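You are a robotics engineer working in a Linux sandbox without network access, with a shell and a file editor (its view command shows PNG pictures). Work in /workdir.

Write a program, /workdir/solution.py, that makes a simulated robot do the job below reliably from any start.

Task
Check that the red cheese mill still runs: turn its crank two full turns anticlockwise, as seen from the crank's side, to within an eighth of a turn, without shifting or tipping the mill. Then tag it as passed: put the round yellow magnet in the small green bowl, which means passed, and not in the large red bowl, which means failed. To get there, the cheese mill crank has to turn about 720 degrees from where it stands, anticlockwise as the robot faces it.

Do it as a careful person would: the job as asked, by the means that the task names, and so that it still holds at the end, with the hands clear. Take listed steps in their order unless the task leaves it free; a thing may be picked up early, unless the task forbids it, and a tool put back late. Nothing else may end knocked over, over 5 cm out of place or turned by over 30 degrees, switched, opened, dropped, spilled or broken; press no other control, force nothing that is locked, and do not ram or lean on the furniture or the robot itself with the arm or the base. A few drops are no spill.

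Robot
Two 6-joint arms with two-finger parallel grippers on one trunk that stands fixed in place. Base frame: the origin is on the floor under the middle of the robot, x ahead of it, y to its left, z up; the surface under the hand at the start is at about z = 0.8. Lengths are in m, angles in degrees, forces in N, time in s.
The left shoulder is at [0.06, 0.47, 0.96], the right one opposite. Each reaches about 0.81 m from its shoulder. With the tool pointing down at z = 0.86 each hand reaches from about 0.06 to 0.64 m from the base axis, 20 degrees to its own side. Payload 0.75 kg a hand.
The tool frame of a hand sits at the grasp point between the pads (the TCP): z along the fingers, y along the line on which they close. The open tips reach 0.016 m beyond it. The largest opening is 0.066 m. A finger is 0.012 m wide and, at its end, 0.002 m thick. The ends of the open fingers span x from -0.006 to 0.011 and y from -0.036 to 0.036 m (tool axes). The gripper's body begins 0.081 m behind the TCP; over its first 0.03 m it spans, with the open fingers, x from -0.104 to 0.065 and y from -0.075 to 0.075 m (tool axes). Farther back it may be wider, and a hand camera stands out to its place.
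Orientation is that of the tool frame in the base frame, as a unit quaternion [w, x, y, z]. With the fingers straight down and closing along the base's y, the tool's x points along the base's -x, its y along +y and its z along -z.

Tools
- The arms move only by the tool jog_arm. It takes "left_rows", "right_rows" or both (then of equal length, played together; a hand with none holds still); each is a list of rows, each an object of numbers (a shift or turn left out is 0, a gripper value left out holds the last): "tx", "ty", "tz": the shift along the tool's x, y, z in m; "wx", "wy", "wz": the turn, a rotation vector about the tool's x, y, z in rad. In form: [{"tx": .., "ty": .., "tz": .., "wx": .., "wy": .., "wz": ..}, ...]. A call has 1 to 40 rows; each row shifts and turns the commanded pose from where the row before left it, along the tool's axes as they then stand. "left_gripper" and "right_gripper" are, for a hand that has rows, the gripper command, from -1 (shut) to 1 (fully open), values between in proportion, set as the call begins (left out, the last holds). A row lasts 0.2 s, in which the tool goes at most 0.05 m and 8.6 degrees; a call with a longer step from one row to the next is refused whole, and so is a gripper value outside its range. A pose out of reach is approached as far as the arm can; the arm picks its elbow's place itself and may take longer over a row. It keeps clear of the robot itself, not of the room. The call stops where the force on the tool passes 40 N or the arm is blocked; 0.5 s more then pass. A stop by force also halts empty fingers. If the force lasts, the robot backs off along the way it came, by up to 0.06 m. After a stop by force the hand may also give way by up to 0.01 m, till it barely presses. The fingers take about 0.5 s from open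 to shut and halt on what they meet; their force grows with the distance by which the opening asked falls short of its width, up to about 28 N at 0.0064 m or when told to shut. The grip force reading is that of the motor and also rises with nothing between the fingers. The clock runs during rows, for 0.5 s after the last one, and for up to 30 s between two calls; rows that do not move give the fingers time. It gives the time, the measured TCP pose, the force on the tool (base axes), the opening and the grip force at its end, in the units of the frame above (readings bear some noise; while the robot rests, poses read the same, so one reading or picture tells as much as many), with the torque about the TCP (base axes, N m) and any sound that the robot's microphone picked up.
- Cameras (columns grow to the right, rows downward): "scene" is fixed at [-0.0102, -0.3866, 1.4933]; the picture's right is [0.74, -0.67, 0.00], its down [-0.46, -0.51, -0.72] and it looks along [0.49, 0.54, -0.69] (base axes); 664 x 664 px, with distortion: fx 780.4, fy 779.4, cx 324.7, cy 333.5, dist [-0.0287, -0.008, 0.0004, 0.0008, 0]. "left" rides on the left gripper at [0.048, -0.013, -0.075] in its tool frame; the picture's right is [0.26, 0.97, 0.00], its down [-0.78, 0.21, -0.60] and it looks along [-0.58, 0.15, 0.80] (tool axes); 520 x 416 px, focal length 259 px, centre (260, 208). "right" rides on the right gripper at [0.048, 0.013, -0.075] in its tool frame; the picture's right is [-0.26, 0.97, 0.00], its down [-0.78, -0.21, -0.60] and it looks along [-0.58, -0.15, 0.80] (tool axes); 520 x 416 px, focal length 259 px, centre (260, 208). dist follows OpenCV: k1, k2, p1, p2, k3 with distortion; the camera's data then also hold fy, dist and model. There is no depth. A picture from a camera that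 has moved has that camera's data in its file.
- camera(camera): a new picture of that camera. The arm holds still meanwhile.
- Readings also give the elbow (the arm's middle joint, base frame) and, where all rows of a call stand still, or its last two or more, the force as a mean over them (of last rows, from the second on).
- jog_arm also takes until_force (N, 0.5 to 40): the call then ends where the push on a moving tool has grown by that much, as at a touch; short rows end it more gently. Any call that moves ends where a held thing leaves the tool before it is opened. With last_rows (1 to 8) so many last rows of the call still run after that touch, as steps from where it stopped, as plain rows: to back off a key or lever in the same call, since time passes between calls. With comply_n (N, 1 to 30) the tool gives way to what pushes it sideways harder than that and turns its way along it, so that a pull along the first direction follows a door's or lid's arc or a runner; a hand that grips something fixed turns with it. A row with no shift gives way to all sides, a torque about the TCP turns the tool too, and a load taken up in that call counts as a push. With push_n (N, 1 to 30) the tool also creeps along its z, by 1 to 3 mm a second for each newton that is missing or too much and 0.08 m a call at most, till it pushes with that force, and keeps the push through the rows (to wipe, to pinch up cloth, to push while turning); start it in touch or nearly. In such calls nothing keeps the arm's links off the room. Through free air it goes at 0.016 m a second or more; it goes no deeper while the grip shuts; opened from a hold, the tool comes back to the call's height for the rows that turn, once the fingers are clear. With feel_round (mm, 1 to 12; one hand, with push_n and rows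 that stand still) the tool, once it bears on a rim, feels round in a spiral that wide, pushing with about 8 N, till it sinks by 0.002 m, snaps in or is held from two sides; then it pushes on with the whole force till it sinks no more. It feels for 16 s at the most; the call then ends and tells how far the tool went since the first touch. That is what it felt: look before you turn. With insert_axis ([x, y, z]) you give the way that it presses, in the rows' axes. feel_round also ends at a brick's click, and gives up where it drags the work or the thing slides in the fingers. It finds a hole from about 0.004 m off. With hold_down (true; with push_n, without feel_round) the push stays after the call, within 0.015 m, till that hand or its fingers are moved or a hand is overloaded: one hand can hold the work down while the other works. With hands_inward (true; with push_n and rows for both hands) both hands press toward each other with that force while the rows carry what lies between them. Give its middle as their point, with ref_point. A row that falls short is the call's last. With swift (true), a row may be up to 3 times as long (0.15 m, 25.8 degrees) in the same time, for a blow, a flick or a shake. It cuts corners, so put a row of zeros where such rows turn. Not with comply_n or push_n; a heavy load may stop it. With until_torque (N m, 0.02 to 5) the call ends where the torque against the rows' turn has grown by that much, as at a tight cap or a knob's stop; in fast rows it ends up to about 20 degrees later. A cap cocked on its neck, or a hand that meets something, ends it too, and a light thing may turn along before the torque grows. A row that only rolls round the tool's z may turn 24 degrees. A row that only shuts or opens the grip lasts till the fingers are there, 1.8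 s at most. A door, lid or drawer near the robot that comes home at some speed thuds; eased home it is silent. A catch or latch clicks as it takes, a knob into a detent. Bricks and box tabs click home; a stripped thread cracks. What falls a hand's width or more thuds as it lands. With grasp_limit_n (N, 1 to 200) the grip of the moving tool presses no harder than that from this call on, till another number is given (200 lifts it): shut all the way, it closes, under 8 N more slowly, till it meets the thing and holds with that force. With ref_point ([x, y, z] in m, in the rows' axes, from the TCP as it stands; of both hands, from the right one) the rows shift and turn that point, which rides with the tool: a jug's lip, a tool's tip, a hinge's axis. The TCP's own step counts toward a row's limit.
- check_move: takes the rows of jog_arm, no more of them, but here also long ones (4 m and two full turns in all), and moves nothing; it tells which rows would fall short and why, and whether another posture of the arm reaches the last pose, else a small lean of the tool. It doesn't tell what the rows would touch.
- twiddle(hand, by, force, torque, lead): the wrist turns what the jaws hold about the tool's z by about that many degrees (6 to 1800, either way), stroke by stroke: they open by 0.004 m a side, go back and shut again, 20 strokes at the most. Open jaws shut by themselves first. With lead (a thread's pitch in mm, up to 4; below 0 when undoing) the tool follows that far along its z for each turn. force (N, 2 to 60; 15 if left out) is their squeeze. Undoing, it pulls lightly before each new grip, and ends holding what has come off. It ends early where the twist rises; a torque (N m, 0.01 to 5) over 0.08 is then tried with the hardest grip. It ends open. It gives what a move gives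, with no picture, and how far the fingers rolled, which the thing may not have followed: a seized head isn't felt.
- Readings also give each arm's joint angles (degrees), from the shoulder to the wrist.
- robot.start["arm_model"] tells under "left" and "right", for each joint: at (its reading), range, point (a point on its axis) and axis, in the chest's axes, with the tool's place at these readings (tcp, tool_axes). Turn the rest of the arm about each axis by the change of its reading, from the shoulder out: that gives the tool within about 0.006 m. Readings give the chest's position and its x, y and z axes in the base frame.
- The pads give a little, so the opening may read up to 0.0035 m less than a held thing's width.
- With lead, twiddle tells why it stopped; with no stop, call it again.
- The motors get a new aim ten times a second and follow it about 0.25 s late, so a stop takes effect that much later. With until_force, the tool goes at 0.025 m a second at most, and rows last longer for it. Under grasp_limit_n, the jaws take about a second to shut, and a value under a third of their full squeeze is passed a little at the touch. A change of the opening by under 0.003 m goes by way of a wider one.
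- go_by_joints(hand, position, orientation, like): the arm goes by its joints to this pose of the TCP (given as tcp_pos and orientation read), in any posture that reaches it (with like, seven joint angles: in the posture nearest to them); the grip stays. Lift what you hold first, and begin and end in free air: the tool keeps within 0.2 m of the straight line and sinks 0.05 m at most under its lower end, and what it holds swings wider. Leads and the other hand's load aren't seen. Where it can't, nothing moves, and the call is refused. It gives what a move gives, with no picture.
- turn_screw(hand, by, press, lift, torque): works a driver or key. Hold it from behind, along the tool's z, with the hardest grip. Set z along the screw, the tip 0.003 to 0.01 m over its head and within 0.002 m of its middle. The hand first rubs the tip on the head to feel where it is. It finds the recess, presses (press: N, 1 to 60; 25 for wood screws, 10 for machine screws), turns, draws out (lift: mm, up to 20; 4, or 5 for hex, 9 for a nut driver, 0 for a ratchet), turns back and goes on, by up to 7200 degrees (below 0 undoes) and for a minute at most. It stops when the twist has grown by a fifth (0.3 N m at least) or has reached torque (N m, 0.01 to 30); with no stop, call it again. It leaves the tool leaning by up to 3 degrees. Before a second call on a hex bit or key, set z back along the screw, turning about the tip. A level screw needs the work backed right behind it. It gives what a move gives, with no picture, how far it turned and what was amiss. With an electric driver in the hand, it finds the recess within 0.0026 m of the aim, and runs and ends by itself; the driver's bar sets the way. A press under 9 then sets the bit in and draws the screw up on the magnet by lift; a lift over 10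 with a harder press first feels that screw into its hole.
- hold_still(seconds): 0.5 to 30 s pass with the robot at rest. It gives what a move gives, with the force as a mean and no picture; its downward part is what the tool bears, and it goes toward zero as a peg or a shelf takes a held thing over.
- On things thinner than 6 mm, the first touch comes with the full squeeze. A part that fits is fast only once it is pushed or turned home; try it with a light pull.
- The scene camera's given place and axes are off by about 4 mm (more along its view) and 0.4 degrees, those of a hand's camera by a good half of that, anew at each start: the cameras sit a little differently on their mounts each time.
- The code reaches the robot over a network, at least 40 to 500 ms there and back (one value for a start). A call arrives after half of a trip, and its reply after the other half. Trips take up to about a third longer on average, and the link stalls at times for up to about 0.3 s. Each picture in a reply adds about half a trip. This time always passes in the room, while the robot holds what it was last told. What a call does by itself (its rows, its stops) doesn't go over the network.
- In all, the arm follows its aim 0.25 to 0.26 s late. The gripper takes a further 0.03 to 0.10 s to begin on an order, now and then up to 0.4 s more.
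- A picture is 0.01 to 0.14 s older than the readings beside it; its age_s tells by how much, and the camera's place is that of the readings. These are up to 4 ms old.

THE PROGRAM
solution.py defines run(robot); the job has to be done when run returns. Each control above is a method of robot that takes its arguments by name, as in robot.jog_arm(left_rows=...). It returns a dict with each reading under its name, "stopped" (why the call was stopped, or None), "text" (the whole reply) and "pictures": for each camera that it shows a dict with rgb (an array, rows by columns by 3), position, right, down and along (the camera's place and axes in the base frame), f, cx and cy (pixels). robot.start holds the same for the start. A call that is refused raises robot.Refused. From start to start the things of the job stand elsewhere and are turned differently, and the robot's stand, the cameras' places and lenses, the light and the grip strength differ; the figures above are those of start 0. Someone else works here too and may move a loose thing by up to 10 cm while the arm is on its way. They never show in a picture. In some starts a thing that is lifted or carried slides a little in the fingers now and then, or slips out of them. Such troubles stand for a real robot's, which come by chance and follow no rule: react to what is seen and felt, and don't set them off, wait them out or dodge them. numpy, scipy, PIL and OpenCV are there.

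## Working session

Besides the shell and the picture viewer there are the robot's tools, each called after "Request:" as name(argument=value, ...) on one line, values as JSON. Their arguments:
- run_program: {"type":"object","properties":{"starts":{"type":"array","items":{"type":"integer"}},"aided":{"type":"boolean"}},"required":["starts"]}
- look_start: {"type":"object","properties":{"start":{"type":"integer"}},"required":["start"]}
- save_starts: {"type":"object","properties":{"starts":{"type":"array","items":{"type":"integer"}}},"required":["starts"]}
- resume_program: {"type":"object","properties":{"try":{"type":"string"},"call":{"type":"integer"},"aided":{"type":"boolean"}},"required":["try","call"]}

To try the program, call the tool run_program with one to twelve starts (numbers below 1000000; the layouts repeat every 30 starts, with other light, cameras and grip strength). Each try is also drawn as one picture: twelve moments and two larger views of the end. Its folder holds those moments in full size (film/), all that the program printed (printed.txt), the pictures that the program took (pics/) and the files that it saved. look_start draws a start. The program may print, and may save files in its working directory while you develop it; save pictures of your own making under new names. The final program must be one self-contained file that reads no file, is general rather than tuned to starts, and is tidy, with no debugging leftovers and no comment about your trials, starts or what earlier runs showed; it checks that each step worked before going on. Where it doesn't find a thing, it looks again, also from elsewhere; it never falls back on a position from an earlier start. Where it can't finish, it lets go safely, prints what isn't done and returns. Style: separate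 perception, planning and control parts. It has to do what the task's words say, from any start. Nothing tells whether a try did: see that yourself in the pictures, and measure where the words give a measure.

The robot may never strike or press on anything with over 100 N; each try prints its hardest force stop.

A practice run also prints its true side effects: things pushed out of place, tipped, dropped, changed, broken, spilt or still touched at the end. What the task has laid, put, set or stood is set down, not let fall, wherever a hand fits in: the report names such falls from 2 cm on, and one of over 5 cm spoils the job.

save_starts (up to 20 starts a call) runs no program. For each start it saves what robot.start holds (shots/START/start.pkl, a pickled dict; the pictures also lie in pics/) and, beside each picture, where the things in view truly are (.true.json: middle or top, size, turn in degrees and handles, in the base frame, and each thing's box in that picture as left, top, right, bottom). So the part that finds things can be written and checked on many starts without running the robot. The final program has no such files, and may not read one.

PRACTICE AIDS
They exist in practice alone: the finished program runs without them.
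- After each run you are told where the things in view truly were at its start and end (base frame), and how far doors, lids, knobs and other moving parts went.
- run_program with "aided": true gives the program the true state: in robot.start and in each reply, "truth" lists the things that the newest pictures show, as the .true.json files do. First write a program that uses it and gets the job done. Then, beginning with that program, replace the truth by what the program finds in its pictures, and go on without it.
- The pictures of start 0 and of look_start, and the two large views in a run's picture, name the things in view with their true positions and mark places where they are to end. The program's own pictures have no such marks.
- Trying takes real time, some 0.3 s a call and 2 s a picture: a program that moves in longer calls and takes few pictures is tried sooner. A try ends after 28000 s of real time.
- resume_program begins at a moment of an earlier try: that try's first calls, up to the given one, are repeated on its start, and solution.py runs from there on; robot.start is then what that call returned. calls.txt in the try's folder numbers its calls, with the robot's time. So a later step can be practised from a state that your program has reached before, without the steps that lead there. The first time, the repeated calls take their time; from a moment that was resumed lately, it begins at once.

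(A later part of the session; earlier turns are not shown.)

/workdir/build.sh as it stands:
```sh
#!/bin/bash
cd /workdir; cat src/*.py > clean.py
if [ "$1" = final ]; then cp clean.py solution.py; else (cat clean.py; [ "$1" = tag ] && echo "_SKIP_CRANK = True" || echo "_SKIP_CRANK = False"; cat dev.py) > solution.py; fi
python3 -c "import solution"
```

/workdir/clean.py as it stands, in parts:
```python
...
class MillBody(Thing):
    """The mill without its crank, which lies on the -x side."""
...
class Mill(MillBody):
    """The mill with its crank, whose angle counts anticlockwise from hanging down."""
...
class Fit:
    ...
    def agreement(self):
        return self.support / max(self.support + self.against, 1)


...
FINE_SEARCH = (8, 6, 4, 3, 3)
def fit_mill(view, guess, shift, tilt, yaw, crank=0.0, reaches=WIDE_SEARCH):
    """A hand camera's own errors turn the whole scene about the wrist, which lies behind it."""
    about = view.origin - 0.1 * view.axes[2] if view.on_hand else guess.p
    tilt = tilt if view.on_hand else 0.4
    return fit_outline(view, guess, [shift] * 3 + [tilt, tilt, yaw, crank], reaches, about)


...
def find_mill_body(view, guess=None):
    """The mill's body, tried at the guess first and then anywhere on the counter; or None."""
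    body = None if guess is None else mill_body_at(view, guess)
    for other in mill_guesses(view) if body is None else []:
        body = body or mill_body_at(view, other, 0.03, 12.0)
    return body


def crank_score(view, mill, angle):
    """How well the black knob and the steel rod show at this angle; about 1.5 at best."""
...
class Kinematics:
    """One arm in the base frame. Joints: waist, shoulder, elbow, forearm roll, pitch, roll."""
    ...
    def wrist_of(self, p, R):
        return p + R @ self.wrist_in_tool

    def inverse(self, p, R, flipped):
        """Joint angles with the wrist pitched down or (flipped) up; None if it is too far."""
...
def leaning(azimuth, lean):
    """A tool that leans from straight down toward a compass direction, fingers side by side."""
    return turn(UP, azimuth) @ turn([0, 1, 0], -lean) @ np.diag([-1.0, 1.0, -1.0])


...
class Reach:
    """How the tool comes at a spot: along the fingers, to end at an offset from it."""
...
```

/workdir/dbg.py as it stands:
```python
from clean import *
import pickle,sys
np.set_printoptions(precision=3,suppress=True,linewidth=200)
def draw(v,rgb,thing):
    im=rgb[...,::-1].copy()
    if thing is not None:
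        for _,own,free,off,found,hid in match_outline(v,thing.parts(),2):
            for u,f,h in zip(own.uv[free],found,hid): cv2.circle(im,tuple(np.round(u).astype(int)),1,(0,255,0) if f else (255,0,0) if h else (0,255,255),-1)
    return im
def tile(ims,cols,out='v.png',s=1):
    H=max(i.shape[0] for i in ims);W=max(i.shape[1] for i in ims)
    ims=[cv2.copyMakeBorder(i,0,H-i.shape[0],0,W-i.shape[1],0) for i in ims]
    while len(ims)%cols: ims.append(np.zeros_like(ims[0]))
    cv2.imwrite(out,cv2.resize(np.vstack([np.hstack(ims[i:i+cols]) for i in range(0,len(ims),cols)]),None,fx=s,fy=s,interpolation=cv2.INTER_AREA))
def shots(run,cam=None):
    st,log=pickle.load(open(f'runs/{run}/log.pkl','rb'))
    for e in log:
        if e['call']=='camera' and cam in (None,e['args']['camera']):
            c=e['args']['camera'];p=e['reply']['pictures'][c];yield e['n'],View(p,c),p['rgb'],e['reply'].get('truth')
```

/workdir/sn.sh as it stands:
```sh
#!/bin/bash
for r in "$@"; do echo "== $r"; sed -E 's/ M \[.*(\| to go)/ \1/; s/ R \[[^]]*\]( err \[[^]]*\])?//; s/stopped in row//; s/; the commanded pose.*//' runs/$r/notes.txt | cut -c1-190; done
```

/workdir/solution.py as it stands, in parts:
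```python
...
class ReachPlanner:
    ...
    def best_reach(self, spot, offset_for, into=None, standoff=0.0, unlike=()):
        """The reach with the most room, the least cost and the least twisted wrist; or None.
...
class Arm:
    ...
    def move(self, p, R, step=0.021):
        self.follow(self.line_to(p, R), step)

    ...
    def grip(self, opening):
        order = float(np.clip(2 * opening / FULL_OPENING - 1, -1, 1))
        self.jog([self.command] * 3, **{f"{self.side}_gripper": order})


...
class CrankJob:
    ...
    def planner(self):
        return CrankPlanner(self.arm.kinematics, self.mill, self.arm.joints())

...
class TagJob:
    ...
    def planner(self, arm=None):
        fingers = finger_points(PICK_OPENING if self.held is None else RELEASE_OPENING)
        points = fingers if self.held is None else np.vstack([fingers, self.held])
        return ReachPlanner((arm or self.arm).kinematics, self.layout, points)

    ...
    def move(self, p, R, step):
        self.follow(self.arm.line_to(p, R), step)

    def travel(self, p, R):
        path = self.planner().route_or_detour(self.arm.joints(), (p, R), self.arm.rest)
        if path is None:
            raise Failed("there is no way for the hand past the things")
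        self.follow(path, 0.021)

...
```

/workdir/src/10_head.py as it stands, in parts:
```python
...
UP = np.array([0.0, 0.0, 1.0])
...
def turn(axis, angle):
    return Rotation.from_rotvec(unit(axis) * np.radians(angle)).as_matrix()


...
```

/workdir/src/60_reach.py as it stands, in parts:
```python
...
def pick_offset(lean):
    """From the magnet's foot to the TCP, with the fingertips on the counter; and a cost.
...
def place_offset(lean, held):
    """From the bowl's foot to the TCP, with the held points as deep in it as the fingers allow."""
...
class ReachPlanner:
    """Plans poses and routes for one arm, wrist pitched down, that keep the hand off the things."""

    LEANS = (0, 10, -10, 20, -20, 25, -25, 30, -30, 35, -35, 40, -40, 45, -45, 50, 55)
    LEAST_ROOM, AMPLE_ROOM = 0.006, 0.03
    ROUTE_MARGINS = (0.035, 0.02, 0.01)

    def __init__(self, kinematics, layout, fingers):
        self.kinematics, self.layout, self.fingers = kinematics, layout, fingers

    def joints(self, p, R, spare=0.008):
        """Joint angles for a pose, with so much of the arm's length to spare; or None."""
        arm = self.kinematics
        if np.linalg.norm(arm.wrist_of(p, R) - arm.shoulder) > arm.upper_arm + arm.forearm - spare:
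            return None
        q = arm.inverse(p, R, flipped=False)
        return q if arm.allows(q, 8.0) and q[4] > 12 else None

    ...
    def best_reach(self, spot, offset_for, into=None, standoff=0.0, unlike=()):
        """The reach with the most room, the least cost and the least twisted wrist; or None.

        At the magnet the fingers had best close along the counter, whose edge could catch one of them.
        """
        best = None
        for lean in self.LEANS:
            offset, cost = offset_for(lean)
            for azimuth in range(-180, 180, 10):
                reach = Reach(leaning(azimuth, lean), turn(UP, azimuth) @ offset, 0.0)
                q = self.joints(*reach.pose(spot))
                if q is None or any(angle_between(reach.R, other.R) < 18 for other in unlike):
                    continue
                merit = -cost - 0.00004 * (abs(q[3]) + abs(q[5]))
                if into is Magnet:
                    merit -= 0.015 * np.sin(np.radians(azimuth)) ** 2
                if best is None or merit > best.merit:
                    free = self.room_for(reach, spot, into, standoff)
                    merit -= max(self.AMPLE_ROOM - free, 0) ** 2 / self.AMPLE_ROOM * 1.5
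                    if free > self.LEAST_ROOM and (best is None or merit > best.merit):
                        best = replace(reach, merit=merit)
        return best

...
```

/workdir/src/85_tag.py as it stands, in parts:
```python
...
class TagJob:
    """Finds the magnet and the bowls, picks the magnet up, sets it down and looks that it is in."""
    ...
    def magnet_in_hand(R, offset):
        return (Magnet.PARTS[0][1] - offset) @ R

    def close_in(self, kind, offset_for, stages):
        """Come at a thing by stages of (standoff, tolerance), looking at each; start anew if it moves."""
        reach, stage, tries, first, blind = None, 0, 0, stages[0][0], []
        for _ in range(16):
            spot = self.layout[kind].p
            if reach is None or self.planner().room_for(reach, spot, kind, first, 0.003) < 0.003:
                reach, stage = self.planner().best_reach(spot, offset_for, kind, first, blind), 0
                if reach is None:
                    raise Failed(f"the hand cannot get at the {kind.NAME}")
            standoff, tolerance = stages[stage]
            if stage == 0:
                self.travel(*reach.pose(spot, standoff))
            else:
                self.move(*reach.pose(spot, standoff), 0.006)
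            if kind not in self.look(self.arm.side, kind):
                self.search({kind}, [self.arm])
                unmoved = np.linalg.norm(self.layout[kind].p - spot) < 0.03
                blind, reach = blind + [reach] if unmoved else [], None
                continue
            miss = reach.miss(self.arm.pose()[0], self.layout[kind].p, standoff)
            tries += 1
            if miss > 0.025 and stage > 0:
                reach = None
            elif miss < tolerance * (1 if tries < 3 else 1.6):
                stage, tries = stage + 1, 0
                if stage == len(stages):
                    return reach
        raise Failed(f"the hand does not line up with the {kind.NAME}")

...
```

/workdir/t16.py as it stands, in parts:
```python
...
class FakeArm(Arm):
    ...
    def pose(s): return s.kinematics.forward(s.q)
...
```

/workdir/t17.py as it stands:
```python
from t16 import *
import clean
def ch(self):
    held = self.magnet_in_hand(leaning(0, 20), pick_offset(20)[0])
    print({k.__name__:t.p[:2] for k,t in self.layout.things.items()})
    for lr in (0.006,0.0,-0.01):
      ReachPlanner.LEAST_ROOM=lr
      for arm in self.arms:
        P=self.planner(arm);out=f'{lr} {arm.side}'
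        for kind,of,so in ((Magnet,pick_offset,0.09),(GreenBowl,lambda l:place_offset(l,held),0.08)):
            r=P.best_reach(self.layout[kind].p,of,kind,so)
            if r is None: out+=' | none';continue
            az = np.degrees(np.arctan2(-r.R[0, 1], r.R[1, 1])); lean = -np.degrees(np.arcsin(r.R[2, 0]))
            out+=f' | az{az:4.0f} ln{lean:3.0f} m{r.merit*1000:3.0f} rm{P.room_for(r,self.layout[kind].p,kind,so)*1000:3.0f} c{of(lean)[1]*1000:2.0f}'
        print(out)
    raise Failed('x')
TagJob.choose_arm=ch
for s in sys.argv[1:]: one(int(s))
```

```bash
cd /workdir && python3 - <<'EOF'
def sub(f,a,b):
    s=open(f).read(); assert s.count(a)==1,(f,a,s.count(a)); open(f,'w').write(s.replace(a,b))
sub('src/60_reach.py','50, 55)','50, 55, 60, 65)')
sub('src/60_reach.py','LEAST_ROOM, AMPLE_ROOM = 0.006, 0.03','AMPLE_ROOM = 0.03')
sub('src/60_reach.py','if free > self.LEAST_ROOM and','if free > 0 and')
sub('src/85_tag.py','first, 0.003) < 0.003:','first, 0.003) < -0.003:')
EOF
./build.sh; sed -i 's/for lr in (0.006,0.0,-0.01)/for lr in (0,)/' t17.py; python3 t17.py 21 141 143; python3 - <<'EOF'
from dbg import *
st=pickle.load(open('shots/21/start.pkl','rb'));K=Kinematics(st,'right');print(K.shoulder,K.upper_arm,K.forearm,K.wrist_in_tool)
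held = TagJob.magnet_in_hand(leaning(0, 20), pick_offset(20)[0])
for l in (0,20,30,40,45,50,55,60,65): print(l,place_offset(l,held))
EOF
```

```text
{'MillBody': array([0.56, 0.15]), 'Magnet': array([ 0.397, -0.113]), 'GreenBowl': array([ 0.632, -0.126]), 'RedBowl': array([ 0.54 , -0.235])}
0 right | az  -0 ln -0 m -2 rm 30 c 0 | az-140 ln-30 m-61 rm  3 c18
0 left | az -30 ln 30 m-11 rm 52 c 4 | none
{'MillBody': array([0.56, 0.15]), 'Magnet': array([ 0.395, -0.113]), 'GreenBowl': array([ 0.659, -0.033]), 'RedBowl': array([ 0.54 , -0.234])}
0 right | az  -0 ln -0 m -2 rm 29 c 0 | az  20 ln 65 m-67 rm 11 c42
0 left | az -30 ln 30 m-11 rm 50 c 4 | none
{'MillBody': array([0.56, 0.15]), 'Magnet': array([ 0.481, -0.109]), 'GreenBowl': array([ 0.484, -0.025]), 'RedBowl': array([ 0.54 , -0.213])}
0 right | az  10 ln 55 m-56 rm  3 c 8 | az  20 ln 10 m-15 rm 26 c13
0 left | none | az -50 ln 20 m-19 rm 27 c19
[ 0.06 -0.47  0.96] 0.3058668501161903 0.29988541145013914 [ 0.  -0.  -0.2]
0 (array([ 0.004, -0.   ,  0.034]), np.float64(0.013))
20 (array([0.007, 0.   , 0.036]), np.float64(0.018999999999999996))
30 (array([ 0.009, -0.   ,  0.041]), np.float64(0.021999999999999992))
40 (array([ 0.007, -0.   ,  0.047]), np.float64(0.02699999999999999))
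45 (array([ 0.006, -0.   ,  0.05 ]), np.float64(0.029999999999999985))
50 (array([ 0.005, -0.   ,  0.054]), np.float64(0.03299999999999998))
55 (array([ 0.004, -0.   ,  0.056]), np.float64(0.03499999999999998))
60 (array([ 0.003, -0.   ,  0.059]), np.float64(0.03799999999999998))
65 (array([-0.01 , -0.   ,  0.062]), np.float64(0.041999999999999975))
```

```bash
cd /workdir && python3 - <<'EOF'
from dbg import *
st=pickle.load(open('shots/21/start.pkl','rb'));K=Kinematics(st,'right');print(K.limits.T)
held = TagJob.magnet_in_hand(leaning(0, 20), pick_offset(20)[0]);spot=np.array([0.659,-0.033,0.8])
for l in (45,50,55,60):
    r=Reach(leaning(40,l),turn(UP,40)@place_offset(l,held)[0],0)
    for so in (0,0.08): print(l,so,np.linalg.norm(K.wrist_of(*r.pose(spot,so))-K.shoulder).round(3),K.inverse(*r.pose(spot,so),False))
EOF
```

```text
[[-175. -104.    2. -175. -105. -175.]
 [ 175.   70.  178.  175.  126.  175.]]
45 0 0.607 None
45 0.08 0.557 [34.765 46.788 57.444  7.16  31.131 -9.904]
50 0 0.594 [35.152 65.55  33.634  7.181 31.162 -9.334]
50 0.08 0.538 [ 34.594  43.807  66.03   11.752  20.732 -14.553]
55 0 0.582 [ 35.056  61.963  43.135  11.657  20.435 -13.843]
55 0.08 0.52 [ 34.429  42.065  72.907  24.232  11.163 -27.089]
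60 0 0.572 [ 34.968  59.945  49.567  22.429  11.478 -24.606]
60 0.08 0.505 [ 34.275  41.184  78.395  83.205   4.99  -86.111]
```

```bash
cd /workdir && sed -i 's/arm.allows(q, 8.0) and q\[4\] > 12/arm.allows(q, 4.0) and q[4] > 12/' src/60_reach.py && ./build.sh && python3 t17.py 141 && OMP_NUM_THREADS=1 timeout 570 python3 t16.py 120 300
```

```text
{'MillBody': array([0.56, 0.15]), 'Magnet': array([ 0.395, -0.113]), 'GreenBowl': array([ 0.659, -0.033]), 'RedBowl': array([ 0.54 , -0.234])}
0 right | az  -0 ln -0 m -2 rm 29 c 0 | az  20 ln 55 m-48 rm 16 c35
0 left | az -20 ln 35 m-11 rm 42 c 5 | none
180 180 max t 15.1 mean 6.009444444444445
```

Request:
run_program(starts=[80,91,95,97,99,42,76,77,79,81,84,87], aided=true)

```text
start 80: the program ran to its end; ended at 223 s after 124 calls; force stops 0; side effects: none; picture: runs/021_start80/film.png
truly, at the start (base frame, m): cheese mill crank middle [0.532, 0.15, 0.9], turned to -0.0 degrees (shut 0.0, open 360.0); fridge magnet middle [0.445, -0.255, 0.804], turned -136.0 degrees; ramekin middle [0.466, -0.067, 0.821], turned -60.0 degrees; rotary cheese mill middle [0.61, 0.144, 0.923], turned 180.0 degrees; mixing bowl middle [0.59, -0.342, 0.836], turned 90.0 degrees
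truly, at the end (base frame, m): cheese mill crank middle [0.532, 0.156, 0.9], turned to 713.1 degrees (shut 0.0, open 360.0); fridge magnet middle [0.467, -0.068, 0.808], turned -86.0 degrees; ramekin middle [0.466, -0.067, 0.821], turned -60.0 degrees
truly, parts that move: cheese mill crank turns from 0 (shut) to 360 (open) degrees: -0 at the start, -0 to 713.1 on the way, 713.1 at the end
Done: the crank has turned 714 degrees and the magnet lies in the green bowl.

start 91: the program ran to its end; ended at 257 s after 120 calls; force stops 0; side effects: none; picture: runs/021_start91/film.png
truly, at the start (base frame, m): cheese mill crank middle [0.482, 0.15, 0.9], turned to -0.0 degrees (shut 0.0, open 360.0); fridge magnet middle [0.403, -0.227, 0.804], turned -14.0 degrees; ramekin middle [0.52, -0.109, 0.821], turned 98.0 degrees; rotary cheese mill middle [0.56, 0.144, 0.923], turned 180.0 degrees; mixing bowl middle [0.54, -0.37, 0.836], turned 90.0 degrees
truly, at the end (base frame, m): cheese mill crank middle [0.482, 0.153, 0.9], turned to 716.4 degrees (shut 0.0, open 360.0); fridge magnet middle [0.522, -0.104, 0.808], turned 49.0 degrees; ramekin middle [0.52, -0.109, 0.821], turned 98.0 degrees; rotary cheese mill middle [0.56, 0.143, 0.923], turned 180.0 degrees; mixing bowl middle [0.54, -0.37, 0.836], turned 90.0 degrees
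truly, parts that move: cheese mill crank turns from 0 (shut) to 360 (open) degrees: -0 at the start, -0 to 716.4 on the way, 716.4 at the end; dog walking cupboard door turns from 0 (shut) to 88 (open) degrees: 0 at the start, 0 to 0 on the way, 0 at the end
Done: the crank has turned 718 degrees and the magnet lies in the green bowl.

start 95: the program ran to its end; ended at 233 s after 118 calls; force stops 0; side effects: none; picture: runs/021_start95/film.png
truly, at the start (base frame, m): cheese mill crank middle [0.532, 0.15, 0.9], turned to -0.0 degrees (shut 0.0, open 360.0); fridge magnet middle [0.438, -0.01, 0.804], turned 157.0 degrees; ramekin middle [0.585, -0.004, 0.821], turned 78.0 degrees; rotary cheese mill middle [0.61, 0.144, 0.923], turned -180.0 degrees; mixing bowl middle [0.59, -0.328, 0.836], turned 90.0 degrees
truly, at the end (base frame, m): cheese mill crank middle [0.532, 0.155, 0.9], turned to 715.7 degrees (shut 0.0, open 360.0); fridge magnet middle [0.584, -0.006, 0.808], turned -180.0 degrees; ramekin middle [0.587, -0.006, 0.821], turned 72.0 degrees
truly, parts that move: cheese mill crank turns from 0 (shut) to 360 (open) degrees: -0 at the start, -0 to 715.7 on the way, 715.7 at the end
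Done: the crank has turned 716 degrees and the magnet lies in the green bowl.

start 97: the program ran to its end; ended at 231 s after 135 calls; force stops 0; side effects: none; picture: runs/021_start97/film.png
truly, at the start (base frame, m): cheese mill crank middle [0.532, 0.1, 0.9], turned to -0.0 degrees (shut 0.0, open 360.0); fridge magnet middle [0.407, -0.303, 0.804], turned -76.0 degrees; ramekin middle [0.665, -0.254, 0.821], turned -134.0 degrees; rotary cheese mill middle [0.61, 0.094, 0.923], turned -180.0 degrees
truly, at the end (base frame, m): cheese mill crank middle [0.532, 0.103, 0.9], turned to 716.7 degrees (shut 0.0, open 360.0); fridge magnet middle [0.669, -0.246, 0.808], turned 102.0 degrees; ramekin middle [0.665, -0.251, 0.821], turned -130.0 degrees
truly, parts that move: cheese mill crank turns from 0 (shut) to 360 (open) degrees: -0 at the start, -0 to 716.7 on the way, 716.7 at the end
Done: the crank has turned 725 degrees and the magnet lies in the green bowl.

start 99: the program ran to its end; ended at 282 s after 126 calls; force stops 0; side effects: none; picture: runs/021_start99/film.png
truly, at the start (base frame, m): cheese mill crank middle [0.432, 0.15, 0.9], turned to -0.0 degrees (shut 0.0, open 360.0); fridge magnet middle [0.352, -0.261, 0.804], turned 92.0 degrees; ramekin middle [0.443, -0.217, 0.821], turned 79.0 degrees; rotary cheese mill middle [0.51, 0.144, 0.923], turned 180.0 degrees; mixing bowl middle [0.49, -0.455, 0.836], turned 90.0 degrees
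truly, at the end (base frame, m): cheese mill crank middle [0.432, 0.145, 0.9], turned to 726.6 degrees (shut 0.0, open 360.0); fridge magnet middle [0.442, -0.217, 0.808], turned 143.0 degrees; ramekin middle [0.443, -0.217, 0.821], turned 80.0 degrees; rotary cheese mill middle [0.51, 0.144, 0.923], turned 180.0 degrees; mixing bowl middle [0.49, -0.455, 0.836], turned 90.0 degrees
truly, parts that move: cheese mill crank turns from 0 (shut) to 360 (open) degrees: -0 at the start, -0 to 726.6 on the way, 726.6 at the end
Done: the crank has turned 725 degrees and the magnet lies in the green bowl.

start 42: the program ran to its end; ended at 241 s after 122 calls; force stops 0; side effects: none; picture: runs/021_start42/film.png
truly, at the start (base frame, m): cheese mill crank middle [0.432, 0.2, 0.9], turned to -0.0 degrees (shut 0.0, open 360.0); fridge magnet middle [0.398, 0.128, 0.804], turned -147.0 degrees; ramekin middle [0.35, -0.017, 0.821], turned 70.0 degrees; rotary cheese mill middle [0.51, 0.194, 0.923], turned 180.0 degrees; mixing bowl middle [0.49, -0.175, 0.836], turned 90.0 degrees
truly, at the end (base frame, m): cheese mill crank middle [0.432, 0.202, 0.9], turned to 717.9 degrees (shut 0.0, open 360.0); fridge magnet middle [0.35, -0.015, 0.808], turned -139.0 degrees; ramekin middle [0.35, -0.017, 0.821], turned 70.0 degrees; rotary cheese mill middle [0.51, 0.194, 0.923], turned 180.0 degrees; mixing bowl middle [0.49, -0.175, 0.836], turned 90.0 degrees
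truly, parts that move: cheese mill crank turns from 0 (shut) to 360 (open) degrees: -0 at the start, -0 to 717.9 on the way, 717.9 at the end; dog walking cupboard door turns from 0 (shut) to 88 (open) degrees: 0 at the start, 0 to 0 on the way, 0 at the end
Done: the crank has turned 716 degrees and the magnet lies in the green bowl.

start 76: the program ran to its end; ended at 239 s after 128 calls; force stops 0; side effects: none; picture: runs/021_start76/film.png
truly, at the start (base frame, m): cheese mill crank middle [0.482, 0.15, 0.9], turned to -0.0 degrees (shut 0.0, open 360.0); fridge magnet middle [0.5, -0.234, 0.804], turned 115.0 degrees; ramekin middle [0.489, -0.112, 0.821], turned -109.0 degrees; rotary cheese mill middle [0.56, 0.144, 0.923], turned 180.0 degrees; mixing bowl middle [0.54, -0.454, 0.836], turned 90.0 degrees
truly, at the end (base frame, m): cheese mill crank middle [0.482, 0.147, 0.9], turned to 724.4 degrees (shut 0.0, open 360.0); fridge magnet middle [0.486, -0.103, 0.808], turned 144.0 degrees; ramekin middle [0.489, -0.11, 0.821], turned -107.0 degrees; rotary cheese mill middle [0.56, 0.144, 0.923], turned 180.0 degrees
truly, parts that move: cheese mill crank turns from 0 (shut) to 360 (open) degrees: -0 at the start, -0 to 724.4 on the way, 724.4 at the end
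Done: the crank has turned 721 degrees and the magnet lies in the green bowl.

start 77: the program ran to its end; ended at 207 s after 118 calls; force stops 0; side effects: none; picture: runs/021_start77/film.png
truly, at the start (base frame, m): cheese mill crank middle [0.432, 0.2, 0.9], turned to -0.0 degrees (shut 0.0, open 360.0); fridge magnet middle [0.434, 0.01, 0.804], turned 30.0 degrees; ramekin middle [0.591, 0.026, 0.821], turned -136.0 degrees; rotary cheese mill middle [0.51, 0.194, 0.923], turned 180.0 degrees; mixing bowl middle [0.564, -0.23, 0.836], turned 90.0 degrees
truly, at the end (base frame, m): cheese mill crank middle [0.432, 0.202, 0.9], turned to 719.2 degrees (shut 0.0, open 360.0); fridge magnet middle [0.591, 0.025, 0.808], turned 94.0 degrees; ramekin middle [0.591, 0.027, 0.821], turned -134.0 degrees; rotary cheese mill middle [0.51, 0.194, 0.923], turned 179.0 degrees
truly, parts that move: cheese mill crank turns from 0 (shut) to 360 (open) degrees: -0 at the start, -0 to 719.2 on the way, 719.2 at the end; dog walking cupboard door turns from 0 (shut) to 88 (open) degrees: 0 at the start, 0 to 0 on the way, 0 at the end
Done: the crank has turned 718 degrees and the magnet lies in the green bowl.

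start 79: the program ran to its end; ended at 240 s after 118 calls; force stops 0; side effects: none; picture: runs/021_start79/film.png
truly, at the start (base frame, m): cheese mill crank middle [0.482, 0.15, 0.9], turned to -0.0 degrees (shut 0.0, open 360.0); fridge magnet middle [0.422, -0.193, 0.804], turned 127.0 degrees; ramekin middle [0.615, -0.043, 0.821], turned -11.0 degrees; rotary cheese mill middle [0.56, 0.144, 0.923], turned 180.0 degrees; mixing bowl middle [0.617, -0.28, 0.836], turned 90.0 degrees
truly, at the end (base frame, m): cheese mill crank middle [0.482, 0.149, 0.9], turned to 720.8 degrees (shut 0.0, open 360.0); fridge magnet middle [0.614, -0.044, 0.808], turned 0.0 degrees; ramekin middle [0.614, -0.042, 0.821], turned -8.0 degrees; rotary cheese mill middle [0.56, 0.143, 0.923], turned 180.0 degrees
truly, parts that move: cheese mill crank turns from 0 (shut) to 360 (open) degrees: -0 at the start, -0 to 720.8 on the way, 720.8 at the end
Done: the crank has turned 721 degrees and the magnet lies in the green bowl.

start 81: the program ran to its end; ended at 217 s after 120 calls; force stops 0; side effects: none; picture: runs/021_start81/film.png
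truly, at the start (base frame, m): cheese mill crank middle [0.482, 0.15, 0.9], turned to -0.0 degrees (shut 0.0, open 360.0); fridge magnet middle [0.396, -0.112, 0.804], turned 142.0 degrees; ramekin middle [0.62, -0.066, 0.821], turned -89.0 degrees; mixing bowl middle [0.54, -0.235, 0.836], turned 90.0 degrees; rotary cheese mill middle [0.56, 0.144, 0.923], turned 180.0 degrees
truly, at the end (base frame, m): cheese mill crank middle [0.481, 0.149, 0.9], turned to 724.5 degrees (shut 0.0, open 360.0); fridge magnet middle [0.626, -0.068, 0.808], turned -39.0 degrees; ramekin middle [0.62, -0.067, 0.821], turned -91.0 degrees; rotary cheese mill middle [0.559, 0.144, 0.923], turned 178.0 degrees
truly, parts that move: cheese mill crank turns from 0 (shut) to 360 (open) degrees: -0 at the start, -0 to 724.5 on the way, 724.5 at the end
Done: the crank has turned 723 degrees and the magnet lies in the green bowl.

start 84: the program ran to its end; ended at 211 s after 116 calls; force stops 0; side effects: none; picture: runs/021_start84/film.png
truly, at the start (base frame, m): cheese mill crank middle [0.432, 0.1, 0.9], turned to -0.0 degrees (shut 0.0, open 360.0); fridge magnet middle [0.307, 0.018, 0.804], turned -33.0 degrees; ramekin middle [0.42, -0.083, 0.821], turned -44.0 degrees; rotary cheese mill middle [0.51, 0.094, 0.923], turned 180.0 degrees; mixing bowl middle [0.49, -0.257, 0.836], turned 90.0 degrees
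truly, at the end (base frame, m): cheese mill crank middle [0.432, 0.098, 0.9], turned to 722.6 degrees (shut 0.0, open 360.0); fridge magnet middle [0.422, -0.074, 0.808], turned -13.0 degrees; ramekin middle [0.419, -0.077, 0.821], turned -46.0 degrees; mixing bowl middle [0.49, -0.257, 0.836], turned 90.0 degrees; rotary cheese mill middle [0.51, 0.094, 0.923], turned 180.0 degrees
truly, parts that move: cheese mill crank turns from 0 (shut) to 360 (open) degrees: -0 at the start, -0 to 722.6 on the way, 722.6 at the end; dog walking cupboard door turns from 0 (shut) to 88 (open) degrees: 0 at the start, 0 to 0 on the way, 0 at the end
Done: the crank has turned 721 degrees and the magnet lies in the green bowl.

start 87: the program ran to its end; ended at 238 s after 124 calls; force stops 0; side effects: none; picture: runs/021_start87/film.png
truly, at the start (base frame, m): cheese mill crank middle [0.482, 0.15, 0.9], turned to -0.0 degrees (shut 0.0, open 360.0); fridge magnet middle [0.376, -0.058, 0.804], turned 113.0 degrees; ramekin middle [0.566, -0.077, 0.821], turned 32.0 degrees; rotary cheese mill middle [0.56, 0.144, 0.923], turned -180.0 degrees; mixing bowl middle [0.54, -0.334, 0.836], turned 90.0 degrees
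truly, at the end (base frame, m): cheese mill crank middle [0.482, 0.145, 0.9], turned to 725.8 degrees (shut 0.0, open 360.0); fridge magnet middle [0.575, -0.083, 0.808], turned -58.0 degrees; ramekin middle [0.569, -0.082, 0.821], turned 26.0 degrees; rotary cheese mill middle [0.56, 0.144, 0.923], turned 180.0 degrees; mixing bowl middle [0.54, -0.334, 0.836], turned 90.0 degrees
truly, parts that move: cheese mill crank turns from 0 (shut) to 360 (open) degrees: -0 at the start, -0 to 725.8 on the way, 725.8 at the end; dog walking cupboard door turns from 0 (shut) to 88 (open) degrees: 0 at the start, 0 to 0 on the way, 0 at the end
Done: the crank has turned 719 degrees and the magnet lies in the green bowl.
```

```bash
cd /workdir; for r in runs/020_* runs/021_*; do n=$(grep -c -E "FAILED|STOP|SOUND|LOST" $r/notes.txt); echo "$r $n $(grep -E 'FAILED|STOP|SOUND|LOST' $r/notes.txt | cut -c1-90 | sort | uniq -c | head -4 | tr '\n' ';')"; done; ./sn.sh 021_start97 | grep -v " exp " | cut -c1-160;  ./sn.sh 020_start75 | grep -v " exp " | cut -c1-160
```

```text
runs/020_start70 0 
runs/020_start73 2       1   FAILED the crank is not where it should be;      1 #50 t=83 LOST exp 269 seen 238.6 true 269.0 knob [-8. 50. -8.] wrist [ 1. 17. -9.] roll -1;
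runs/020_start75 2       1   FAILED the crank is not where it should be;      1 #42 t=84 LOST exp 267 seen 237.4 true 270.0 knob [ -7.  52. -10.] wrist [  3.  17. -11.] r;
runs/020_start78 0 
runs/020_start80 8       8   FAILED there is no way for the hand past the things;
runs/020_start82 0 
runs/020_start85 0 
runs/020_start90 0 
runs/020_start92 0 
runs/020_start94 0 
runs/020_start96 0 
runs/020_start98 2       1   FAILED the crank is not where it should be;      1 #42 t=84 LOST exp 244 seen 213.6 true 247.6 knob [-8. 51. -7.] wrist [ 2.  0. -0.] roll -1;
runs/021_start42 0 
runs/021_start76 0 
runs/021_start77 0 
runs/021_start79 0 
runs/021_start80 0 
runs/021_start81 0 
runs/021_start84 0 
runs/021_start87 0 
runs/021_start91 0 
runs/021_start95 0 
runs/021_start97 2       1   FAILED the crank is not where it should be;      1 #87 t=143 LOST exp 668 seen 637.9 true 667.8 knob [-5. 51. -5.] wrist [-1.  0. -4.] roll -;
runs/021_start99 0 
== 021_start97
  FAILED the crank is not where it should be
#108 t=174 scene GreenBowl,Magnet,MillBody,RedBowl off [0. 0. 0.] w 0.066 M [ 0.413 -0.299] err [6. 4.] G [ 0.673 -0.249] err [8. 5.] 
  reach R Magnet az -0 lean -0 merit -1 room 91 cost 0
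  reach R GreenBowl az -180 lean -30 merit -27 room 23 cost 18
  no reach Magnet
  no reach GreenBowl
  #109 grip 0.054 -> 0.0538 [ 0.1969 -0.3353  1.1016] [1.4, -1.0, 0.6]
  reach R Magnet az -0 lean -0 merit -1 room 91 cost 0
#111 t=184 right GreenBowl,Magnet off [-17.  -5.  -0.] w 0.0538 | to go tool [16. -4. 87.] dz -87 F [-13.0, -4.6, 1.0] z 0.9028 
#113 t=186 right GreenBowl,Magnet off [-16.  -7.  -1.] w 0.0538 | to go tool [-0. -0. 89.] dz -89 F [15.2, 6.1, -0.1] z 0.9038 
#115 t=189 right GreenBowl,Magnet off [-12.  -9.  -1.] w 0.0538 | to go tool [-5. -4. 33.] dz -33 F [3.0, 1.0, 5.4] z 0.8483 
#117 t=190 right GreenBowl,Magnet off [-12.  -9.  -0.] w 0.0538 | to go tool [-1.  1. 31.] dz -31 F [-12.3, -4.8, -0.3] z 0.8473 
#119 t=192 right Magnet off [-10. -10.   0.] w 0.0538 | to go tool [-2. -1.  8.] dz -8 F [3.7, 2.9, 5.1] z 0.8241 
    #120 push [ 0.4033 -0.3086  0.8176] [2.7, 1.4, 7.2]
    #121 push [ 0.4032 -0.3086  0.8177] [2.4, 0.5, 8.1]
  #121 touch [ 0.4032 -0.3086  0.8177] [2.4, 0.5, 8.1] 
  #122 grip 0.0 -> 0.0283 [ 0.4031 -0.3082  0.8173] [4.6, 3.0, 9.0]
  reach R GreenBowl az -180 lean -30 merit -33 room 19 cost 20
#125 t=210 right GreenBowl off [-22.   2.  -8.] w 0.0283 | to go tool [-12. -13.  77.] dz -73 F [-20.2, -7.1, -0.3] z 0.9029 
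#127 t=211 right GreenBowl off [-22.  -1.  -9.] w 0.0283 | to go tool [ 4.  2. 72.] dz -61 F [20.2, 8.6, -1.9] z 0.89 
#129 t=213 right GreenBowl off [-21.   0.  -8.] w 0.0283 | to go tool [-1. -1. 64.] dz -56 F [-19.0, -7.0, 0.4] z 0.8858 
  #131 grip 0.036 -> 0.0363 [ 0.6678 -0.2613  0.8309] [-17.0, -7.3, 2.5]
#133 t=222 right GreenBowl,Magnet off [-22.   2. -10.] w 0.0363 | to go tool [-1. -1. 78.] dz -68 F [21.3, 8.1, -3.0] z 0.8958 TAGGED
  #135 grip 0.066 -> 0.0662 [ 0.1961 -0.3356  1.1036] [5.3, 6.6, 6.8]
cpu 33.584466659
== 020_start75
  FAILED the crank is not where it should be
#112 t=204 scene GreenBowl,MillBody off [0. 0. 0.] w 0.0661 G [ 0.448 -0.021] err [-6.  0.] 
  reach R None az 50 lean 10 merit -1 room 63 cost 1
#114 t=209 right GreenBowl,MillBody off [0. 0. 0.] w 0.0661 G [ 0.449 -0.021] err [-5. -0.] 
  reach R None az 30 lean 20 merit -1 room 60 cost 1
#116 t=215 right GreenBowl,RedBowl off [0. 0. 0.] w 0.0661 G [ 0.449 -0.021] err [-5. -0.] 
  reach R None az 50 lean 20 merit -1 room 49 cost 1
#118 t=219 right GreenBowl,MillBody off [0. 0. 0.] w 0.0661 G [ 0.449 -0.022] err [-5. -1.] 
  reach R None az 40 lean 10 merit -1 room 158 cost 1
#120 t=223 right GreenBowl,Magnet,RedBowl off [0. 0. 0.] w 0.0661 M [ 0.352 -0.158] err [ 3. -6.] G [ 0.449 -0.023] err [-5. -2.] 
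  reach R Magnet az -10 lean -0 merit -4 room 25 cost 0
  reach R GreenBowl az 160 lean -10 merit -18 room 29 cost 13
  reach L Magnet az -40 lean 40 merit -15 room 34 cost 6
  reach L GreenBowl az -180 lean -20 merit -18 room 36 cost 13
  #121 grip 0.054 -> 0.0539 [ 0.2995 -0.2407  1.0427] [8.0, 8.9, 1.7]
  reach R Magnet az -10 lean -0 merit -4 room 25 cost 0
#123 t=232 right Magnet,RedBowl off [ 3.  6. -3.] w 0.0539 | to go tool [-4.  6. 93.] dz -93 F [-10.5, -11.1, 0.0] z 0.9056 
#125 t=236 right Magnet off [-0.  7. -3.] w 0.0539 | to go tool [ 4.  2. 34.] dz -34 F [0.9, 3.0, 6.2] z 0.8469 
#127 t=239 right Magnet off [-2.  8. -3.] w 0.0539 | to go tool [1. 2. 9.] dz -9 F [3.0, 2.5, 6.6] z 0.8217 
    #128 push [ 0.3525 -0.1513  0.8164] [3.2, 1.8, 8.2]
    #129 push [ 0.3524 -0.1514  0.8164] [2.4, 2.7, 9.8]
  #129 touch [ 0.3524 -0.1514  0.8164] [2.4, 2.7, 9.8] 
  #130 grip 0.0 -> 0.0283 [ 0.3524 -0.1511  0.8163] [-0.5, -0.4, 6.2]
  reach R GreenBowl az 170 lean -10 merit -19 room 28 cost 14
#133 t=256 right GreenBowl,MillBody off [ 9. 11.  0.] w 0.0283 | to go tool [10. -5. 79.] dz -76 F [5.3, 9.8, 5.7] z 0.9066 
#135 t=258 right GreenBowl,MillBody off [ 9. 10. -1.] w 0.0283 | to go tool [-2.  1. 63.] dz -63 F [-20.0, -25.8, -4.6] z 0.8927 
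  #137 grip 0.036 -> 0.0363 [ 0.4569 -0.0131  0.8253] [-20.2, -25.3, 0.4]
#139 t=269 right GreenBowl,Magnet,MillBody off [13. 11.  0.] w 0.0365 | to go tool [ 6. -1. 66.] dz -64 F [6.0, 6.4, -5.6] z 0.8945 TAGGED
  #141 grip 0.066 -> 0.0662 [ 0.1937 -0.3367  1.0994] [6.1, 8.1, 5.8]
cpu 34.649810255999995
```

```bash
cd /workdir && cat > t18.py <<'EOF'
from dbg import *
ims=[]
for run,N,exp in (('020_start73',50,269),('020_start75',42,267),('020_start98',42,244),('021_start97',87,668)):
    mill=None;last=0
    for n,v,rgb,tr in shots(run,'left'):
        c=[t for t in tr or [] if 'crank' in t['name']]
        if n==N:
            body=find_mill_body(v,mill);print(run,'body',body is not None)
            if body is None:
                f=fit_mill(v,MillBody(mill.p,mill.R),0.015,3,3);print(f.support,f.against,f.agreement());ims.append(draw(v,rgb,f.thing))
            else:
                m=Mill(body.p,body.R,exp);a=max(exp+np.arange(-20,20,2.),key=lambda a:crank_score(v,m,a));m2=fit_mill(v,replace(m,angle=a),0.005,1.5,1.5,5.0,FINE_SEARCH).thing
                print(a,crank_score(v,m,a),m2.angle,crank_score(v,m2,m2.angle));ims.append(draw(v,rgb,m2))
            break
        if n<8 or n>N-8:
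            b=find_mill_body(v,mill);mill=b or mill
tile(ims,2,s=1.4)
EOF
python3 t18.py
```

```text
020_start73 body False
158 79 0.6666666666666666
020_start75 body True
269.0 1.0574914385574032 269.7693558601372 1.1872262232231372
020_start98 body False
207 105 0.6634615384615384
021_start97 body True
658.0 0.5952866166522822 657.289968882979 0.5854103790254008
```

View /workdir/v.png

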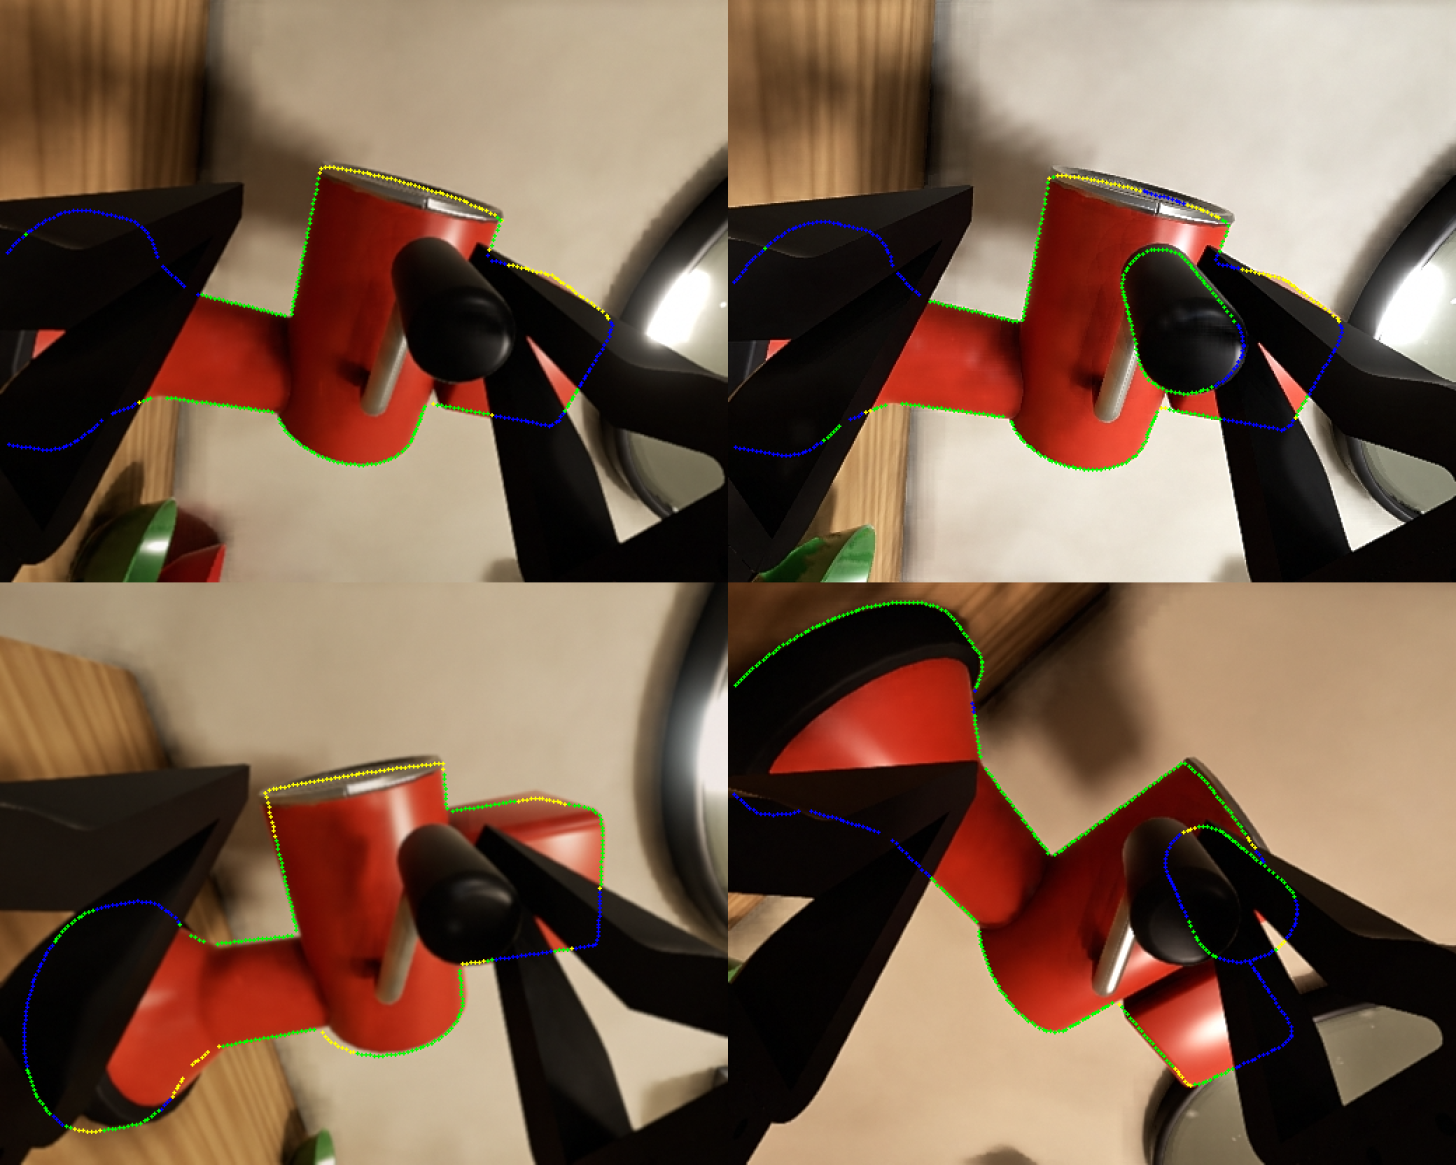

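```bash
cd /workdir && cat > drop.py <<'EOF'

_pick = TagJob.pick
_dropped = []
def _pick_and_drop(self):
    _pick(self)
    if _dropped: return
    _dropped.append(1)
    rng = np.random.default_rng(int(abs(self.arm.robot.start['left_tcp_pos'][0]) * 1e6))
    p, R = self.arm.pose()
    if _MODE == 'bowl':
        spot = self.layout[RedBowl].p + np.append(rng.uniform(-0.03, 0.03, 2), 0.125)
        r = self.planner().best_reach(spot, lambda lean: (np.zeros(3), 0.0001 * abs(lean)))
        self.travel(*r.pose(spot))
    else:
        self.move(p + 0.1 * UP, R, 0.01)
        self.move(p + 0.1 * UP, R @ turn([1, 0, 0], rng.choice([-1, 1]) * 25), 0.01)
    self.arm.grip(0.036); self.arm.grip(0.0)
TagJob.pick = _pick_and_drop
EOF
./build.sh tag; (echo "_MODE='bowl'"; cat drop.py) >> solution.py
```

```text
(no output)
```

Request:
run_program(starts=[60,62,45,54,57,58], aided=true)

```text
start 60: the program ran to its end; ended at 280 s after 74 calls; force stops 0; side effects: none; picture: runs/022_start60/film.png
truly, at the start (base frame, m): cheese mill crank middle [0.432, 0.15, 0.9], turned to -0.0 degrees (shut 0.0, open 360.0); fridge magnet middle [0.404, -0.176, 0.804], turned 76.0 degrees; ramekin middle [0.494, -0.135, 0.821], turned 176.0 degrees; rotary cheese mill middle [0.51, 0.144, 0.923], turned -180.0 degrees; mixing bowl middle [0.49, -0.374, 0.836], turned 90.0 degrees
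truly, at the end (base frame, m): cheese mill crank middle [0.432, 0.15, 0.9], turned to -0.0 degrees (shut 0.0, open 360.0); fridge magnet middle [0.471, -0.366, 0.808], turned -140.0 degrees; ramekin middle [0.472, -0.172, 0.821], turned 175.0 degrees; rotary cheese mill middle [0.51, 0.144, 0.923], turned -180.0 degrees; mixing bowl middle [0.49, -0.374, 0.836], turned 90.0 degrees
truly, parts that move: cheese mill crank turns from 0 (shut) to 360 (open) degrees: -0 at the start, -0 to -0 on the way, -0 at the end
Not done: the crank is turned, but the magnet is not in the green bowl (neither arm reaches both the magnet and the green bowl).

start 62: the program ran to its end; ended at 197 s after 58 calls; force stops 0; side effects: none; picture: runs/022_start62/film.png
truly, at the start (base frame, m): cheese mill crank middle [0.432, 0.15, 0.9], turned to -0.0 degrees (shut 0.0, open 360.0); fridge magnet middle [0.344, -0.059, 0.804], turned 55.0 degrees; ramekin middle [0.505, -0.034, 0.821], turned 42.0 degrees; rotary cheese mill middle [0.51, 0.144, 0.923], turned 180.0 degrees; mixing bowl middle [0.563, -0.28, 0.836], turned 90.0 degrees
truly, at the end (base frame, m): cheese mill crank middle [0.432, 0.15, 0.9], turned to -0.0 degrees (shut 0.0, open 360.0); fridge magnet middle [0.582, -0.27, 0.808], turned 23.0 degrees; ramekin middle [0.505, -0.034, 0.821], turned 42.0 degrees; rotary cheese mill middle [0.51, 0.144, 0.923], turned 180.0 degrees
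truly, parts that move: cheese mill crank turns from 0 (shut) to 360 (open) degrees: -0 at the start, -0 to -0 on the way, -0 at the end; dog walking cupboard door turns from 0 (shut) to 88 (open) degrees: 0 at the start, 0 to 0 on the way, 0 at the end
Not done: the crank is turned, but the magnet is not in the green bowl (neither arm reaches both the magnet and the green bowl).

start 45: the program ran to its end; ended at 778 s after 233 calls; force stops 0; side effects: none; picture: runs/022_start45/film.png
truly, at the start (base frame, m): cheese mill crank middle [0.432, 0.15, 0.9], turned to -0.0 degrees (shut 0.0, open 360.0); fridge magnet middle [0.349, -0.152, 0.804], turned 173.0 degrees; ramekin middle [0.454, -0.021, 0.821], turned -174.0 degrees; mixing bowl middle [0.455, -0.28, 0.836], turned 90.0 degrees; rotary cheese mill middle [0.51, 0.144, 0.923], turned -180.0 degrees
truly, at the end (base frame, m): cheese mill crank middle [0.432, 0.15, 0.9], turned to -0.0 degrees (shut 0.0, open 360.0); fridge magnet middle [0.464, -0.284, 0.808], turned 178.0 degrees; ramekin middle [0.454, -0.021, 0.821], turned -174.0 degrees; mixing bowl middle [0.455, -0.28, 0.836], turned 90.0 degrees; rotary cheese mill middle [0.51, 0.144, 0.923], turned -180.0 degrees
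truly, parts that move: cheese mill crank turns from 0 (shut) to 360 (open) degrees: -0 at the start, -0 to -0 on the way, -0 at the end; dog walking cupboard door turns from 0 (shut) to 88 (open) degrees: 0 at the start, 0 to 0 on the way, 0 at the end
Not done: the crank is turned, but the magnet is not in the green bowl (the hand cannot get at the magnet).

start 54: the program ran to its end; ended at 259 s after 86 calls; force stops 0; side effects: none; picture: runs/022_start54/film.png
truly, at the start (base frame, m): cheese mill crank middle [0.432, 0.1, 0.9], turned to -0.0 degrees (shut 0.0, open 360.0); fridge magnet middle [0.307, 0.018, 0.804], turned -33.0 degrees; ramekin middle [0.42, -0.083, 0.821], turned -44.0 degrees; rotary cheese mill middle [0.51, 0.094, 0.923], turned 180.0 degrees; mixing bowl middle [0.49, -0.257, 0.836], turned 90.0 degrees
truly, at the end (base frame, m): cheese mill crank middle [0.432, 0.1, 0.9], turned to -0.0 degrees (shut 0.0, open 360.0); fridge magnet middle [0.41, -0.075, 0.808], turned -103.0 degrees; ramekin middle [0.416, -0.074, 0.821], turned -47.0 degrees; mixing bowl middle [0.501, -0.255, 0.836], turned 90.0 degrees; rotary cheese mill middle [0.51, 0.094, 0.923], turned 180.0 degrees
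truly, parts that move: cheese mill crank turns from 0 (shut) to 360 (open) degrees: -0 at the start, -0 to -0 on the way, -0 at the end; dog walking cupboard door turns from 0 (shut) to 88 (open) degrees: 0 at the start, 0 to 0 on the way, 0 at the end
Done: the crank has turned 0 degrees and the magnet lies in the green bowl.

start 57: the program ran to its end; ended at 211 s after 72 calls; force stops 0; side effects: none; picture: runs/022_start57/film.png
truly, at the start (base frame, m): cheese mill crank middle [0.482, 0.15, 0.9], turned to -0.0 degrees (shut 0.0, open 360.0); fridge magnet middle [0.376, -0.058, 0.804], turned 113.0 degrees; ramekin middle [0.566, -0.077, 0.821], turned 32.0 degrees; mixing bowl middle [0.54, -0.334, 0.836], turned 90.0 degrees; rotary cheese mill middle [0.56, 0.144, 0.923], turned 180.0 degrees
truly, at the end (base frame, m): cheese mill crank middle [0.482, 0.15, 0.9], turned to -0.0 degrees (shut 0.0, open 360.0); fridge magnet middle [0.559, -0.348, 0.808], turned 102.0 degrees; ramekin middle [0.566, -0.077, 0.821], turned 32.0 degrees; rotary cheese mill middle [0.56, 0.144, 0.923], turned 180.0 degrees; mixing bowl middle [0.54, -0.334, 0.836], turned 90.0 degrees
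truly, parts that move: cheese mill crank turns from 0 (shut) to 360 (open) degrees: -0 at the start, -0 to -0 on the way, -0 at the end; dog walking cupboard door turns from 0 (shut) to 88 (open) degrees: 0 at the start, 0 to 0 on the way, 0 at the end
Not done: the crank is turned, but the magnet is not in the green bowl (neither arm reaches both the magnet and the green bowl).

start 58: the program ran to its end; ended at 186 s after 51 calls; force stops 0; side effects: none; picture: runs/022_start58/film.png
truly, at the start (base frame, m): cheese mill crank middle [0.482, 0.15, 0.9], turned to -0.0 degrees (shut 0.0, open 360.0); fridge magnet middle [0.405, -0.056, 0.804], turned -150.0 degrees; ramekin middle [0.538, -0.082, 0.821], turned 9.0 degrees; rotary cheese mill middle [0.56, 0.144, 0.923], turned 180.0 degrees; mixing bowl middle [0.588, -0.28, 0.836], turned 90.0 degrees
truly, at the end (base frame, m): cheese mill crank middle [0.482, 0.15, 0.9], turned to -0.0 degrees (shut 0.0, open 360.0); fridge magnet middle [0.566, -0.286, 0.808], turned 74.0 degrees; ramekin middle [0.538, -0.082, 0.821], turned 9.0 degrees
truly, parts that move: cheese mill crank turns from 0 (shut) to 360 (open) degrees: -0 at the start, -0 to -0 on the way, -0 at the end; dog walking cupboard door turns from 0 (shut) to 88 (open) degrees: 0 at the start, 0 to 0 on the way, 0 at the end
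Not done: the crank is turned, but the magnet is not in the green bowl (neither arm reaches both the magnet and the green bowl).
```

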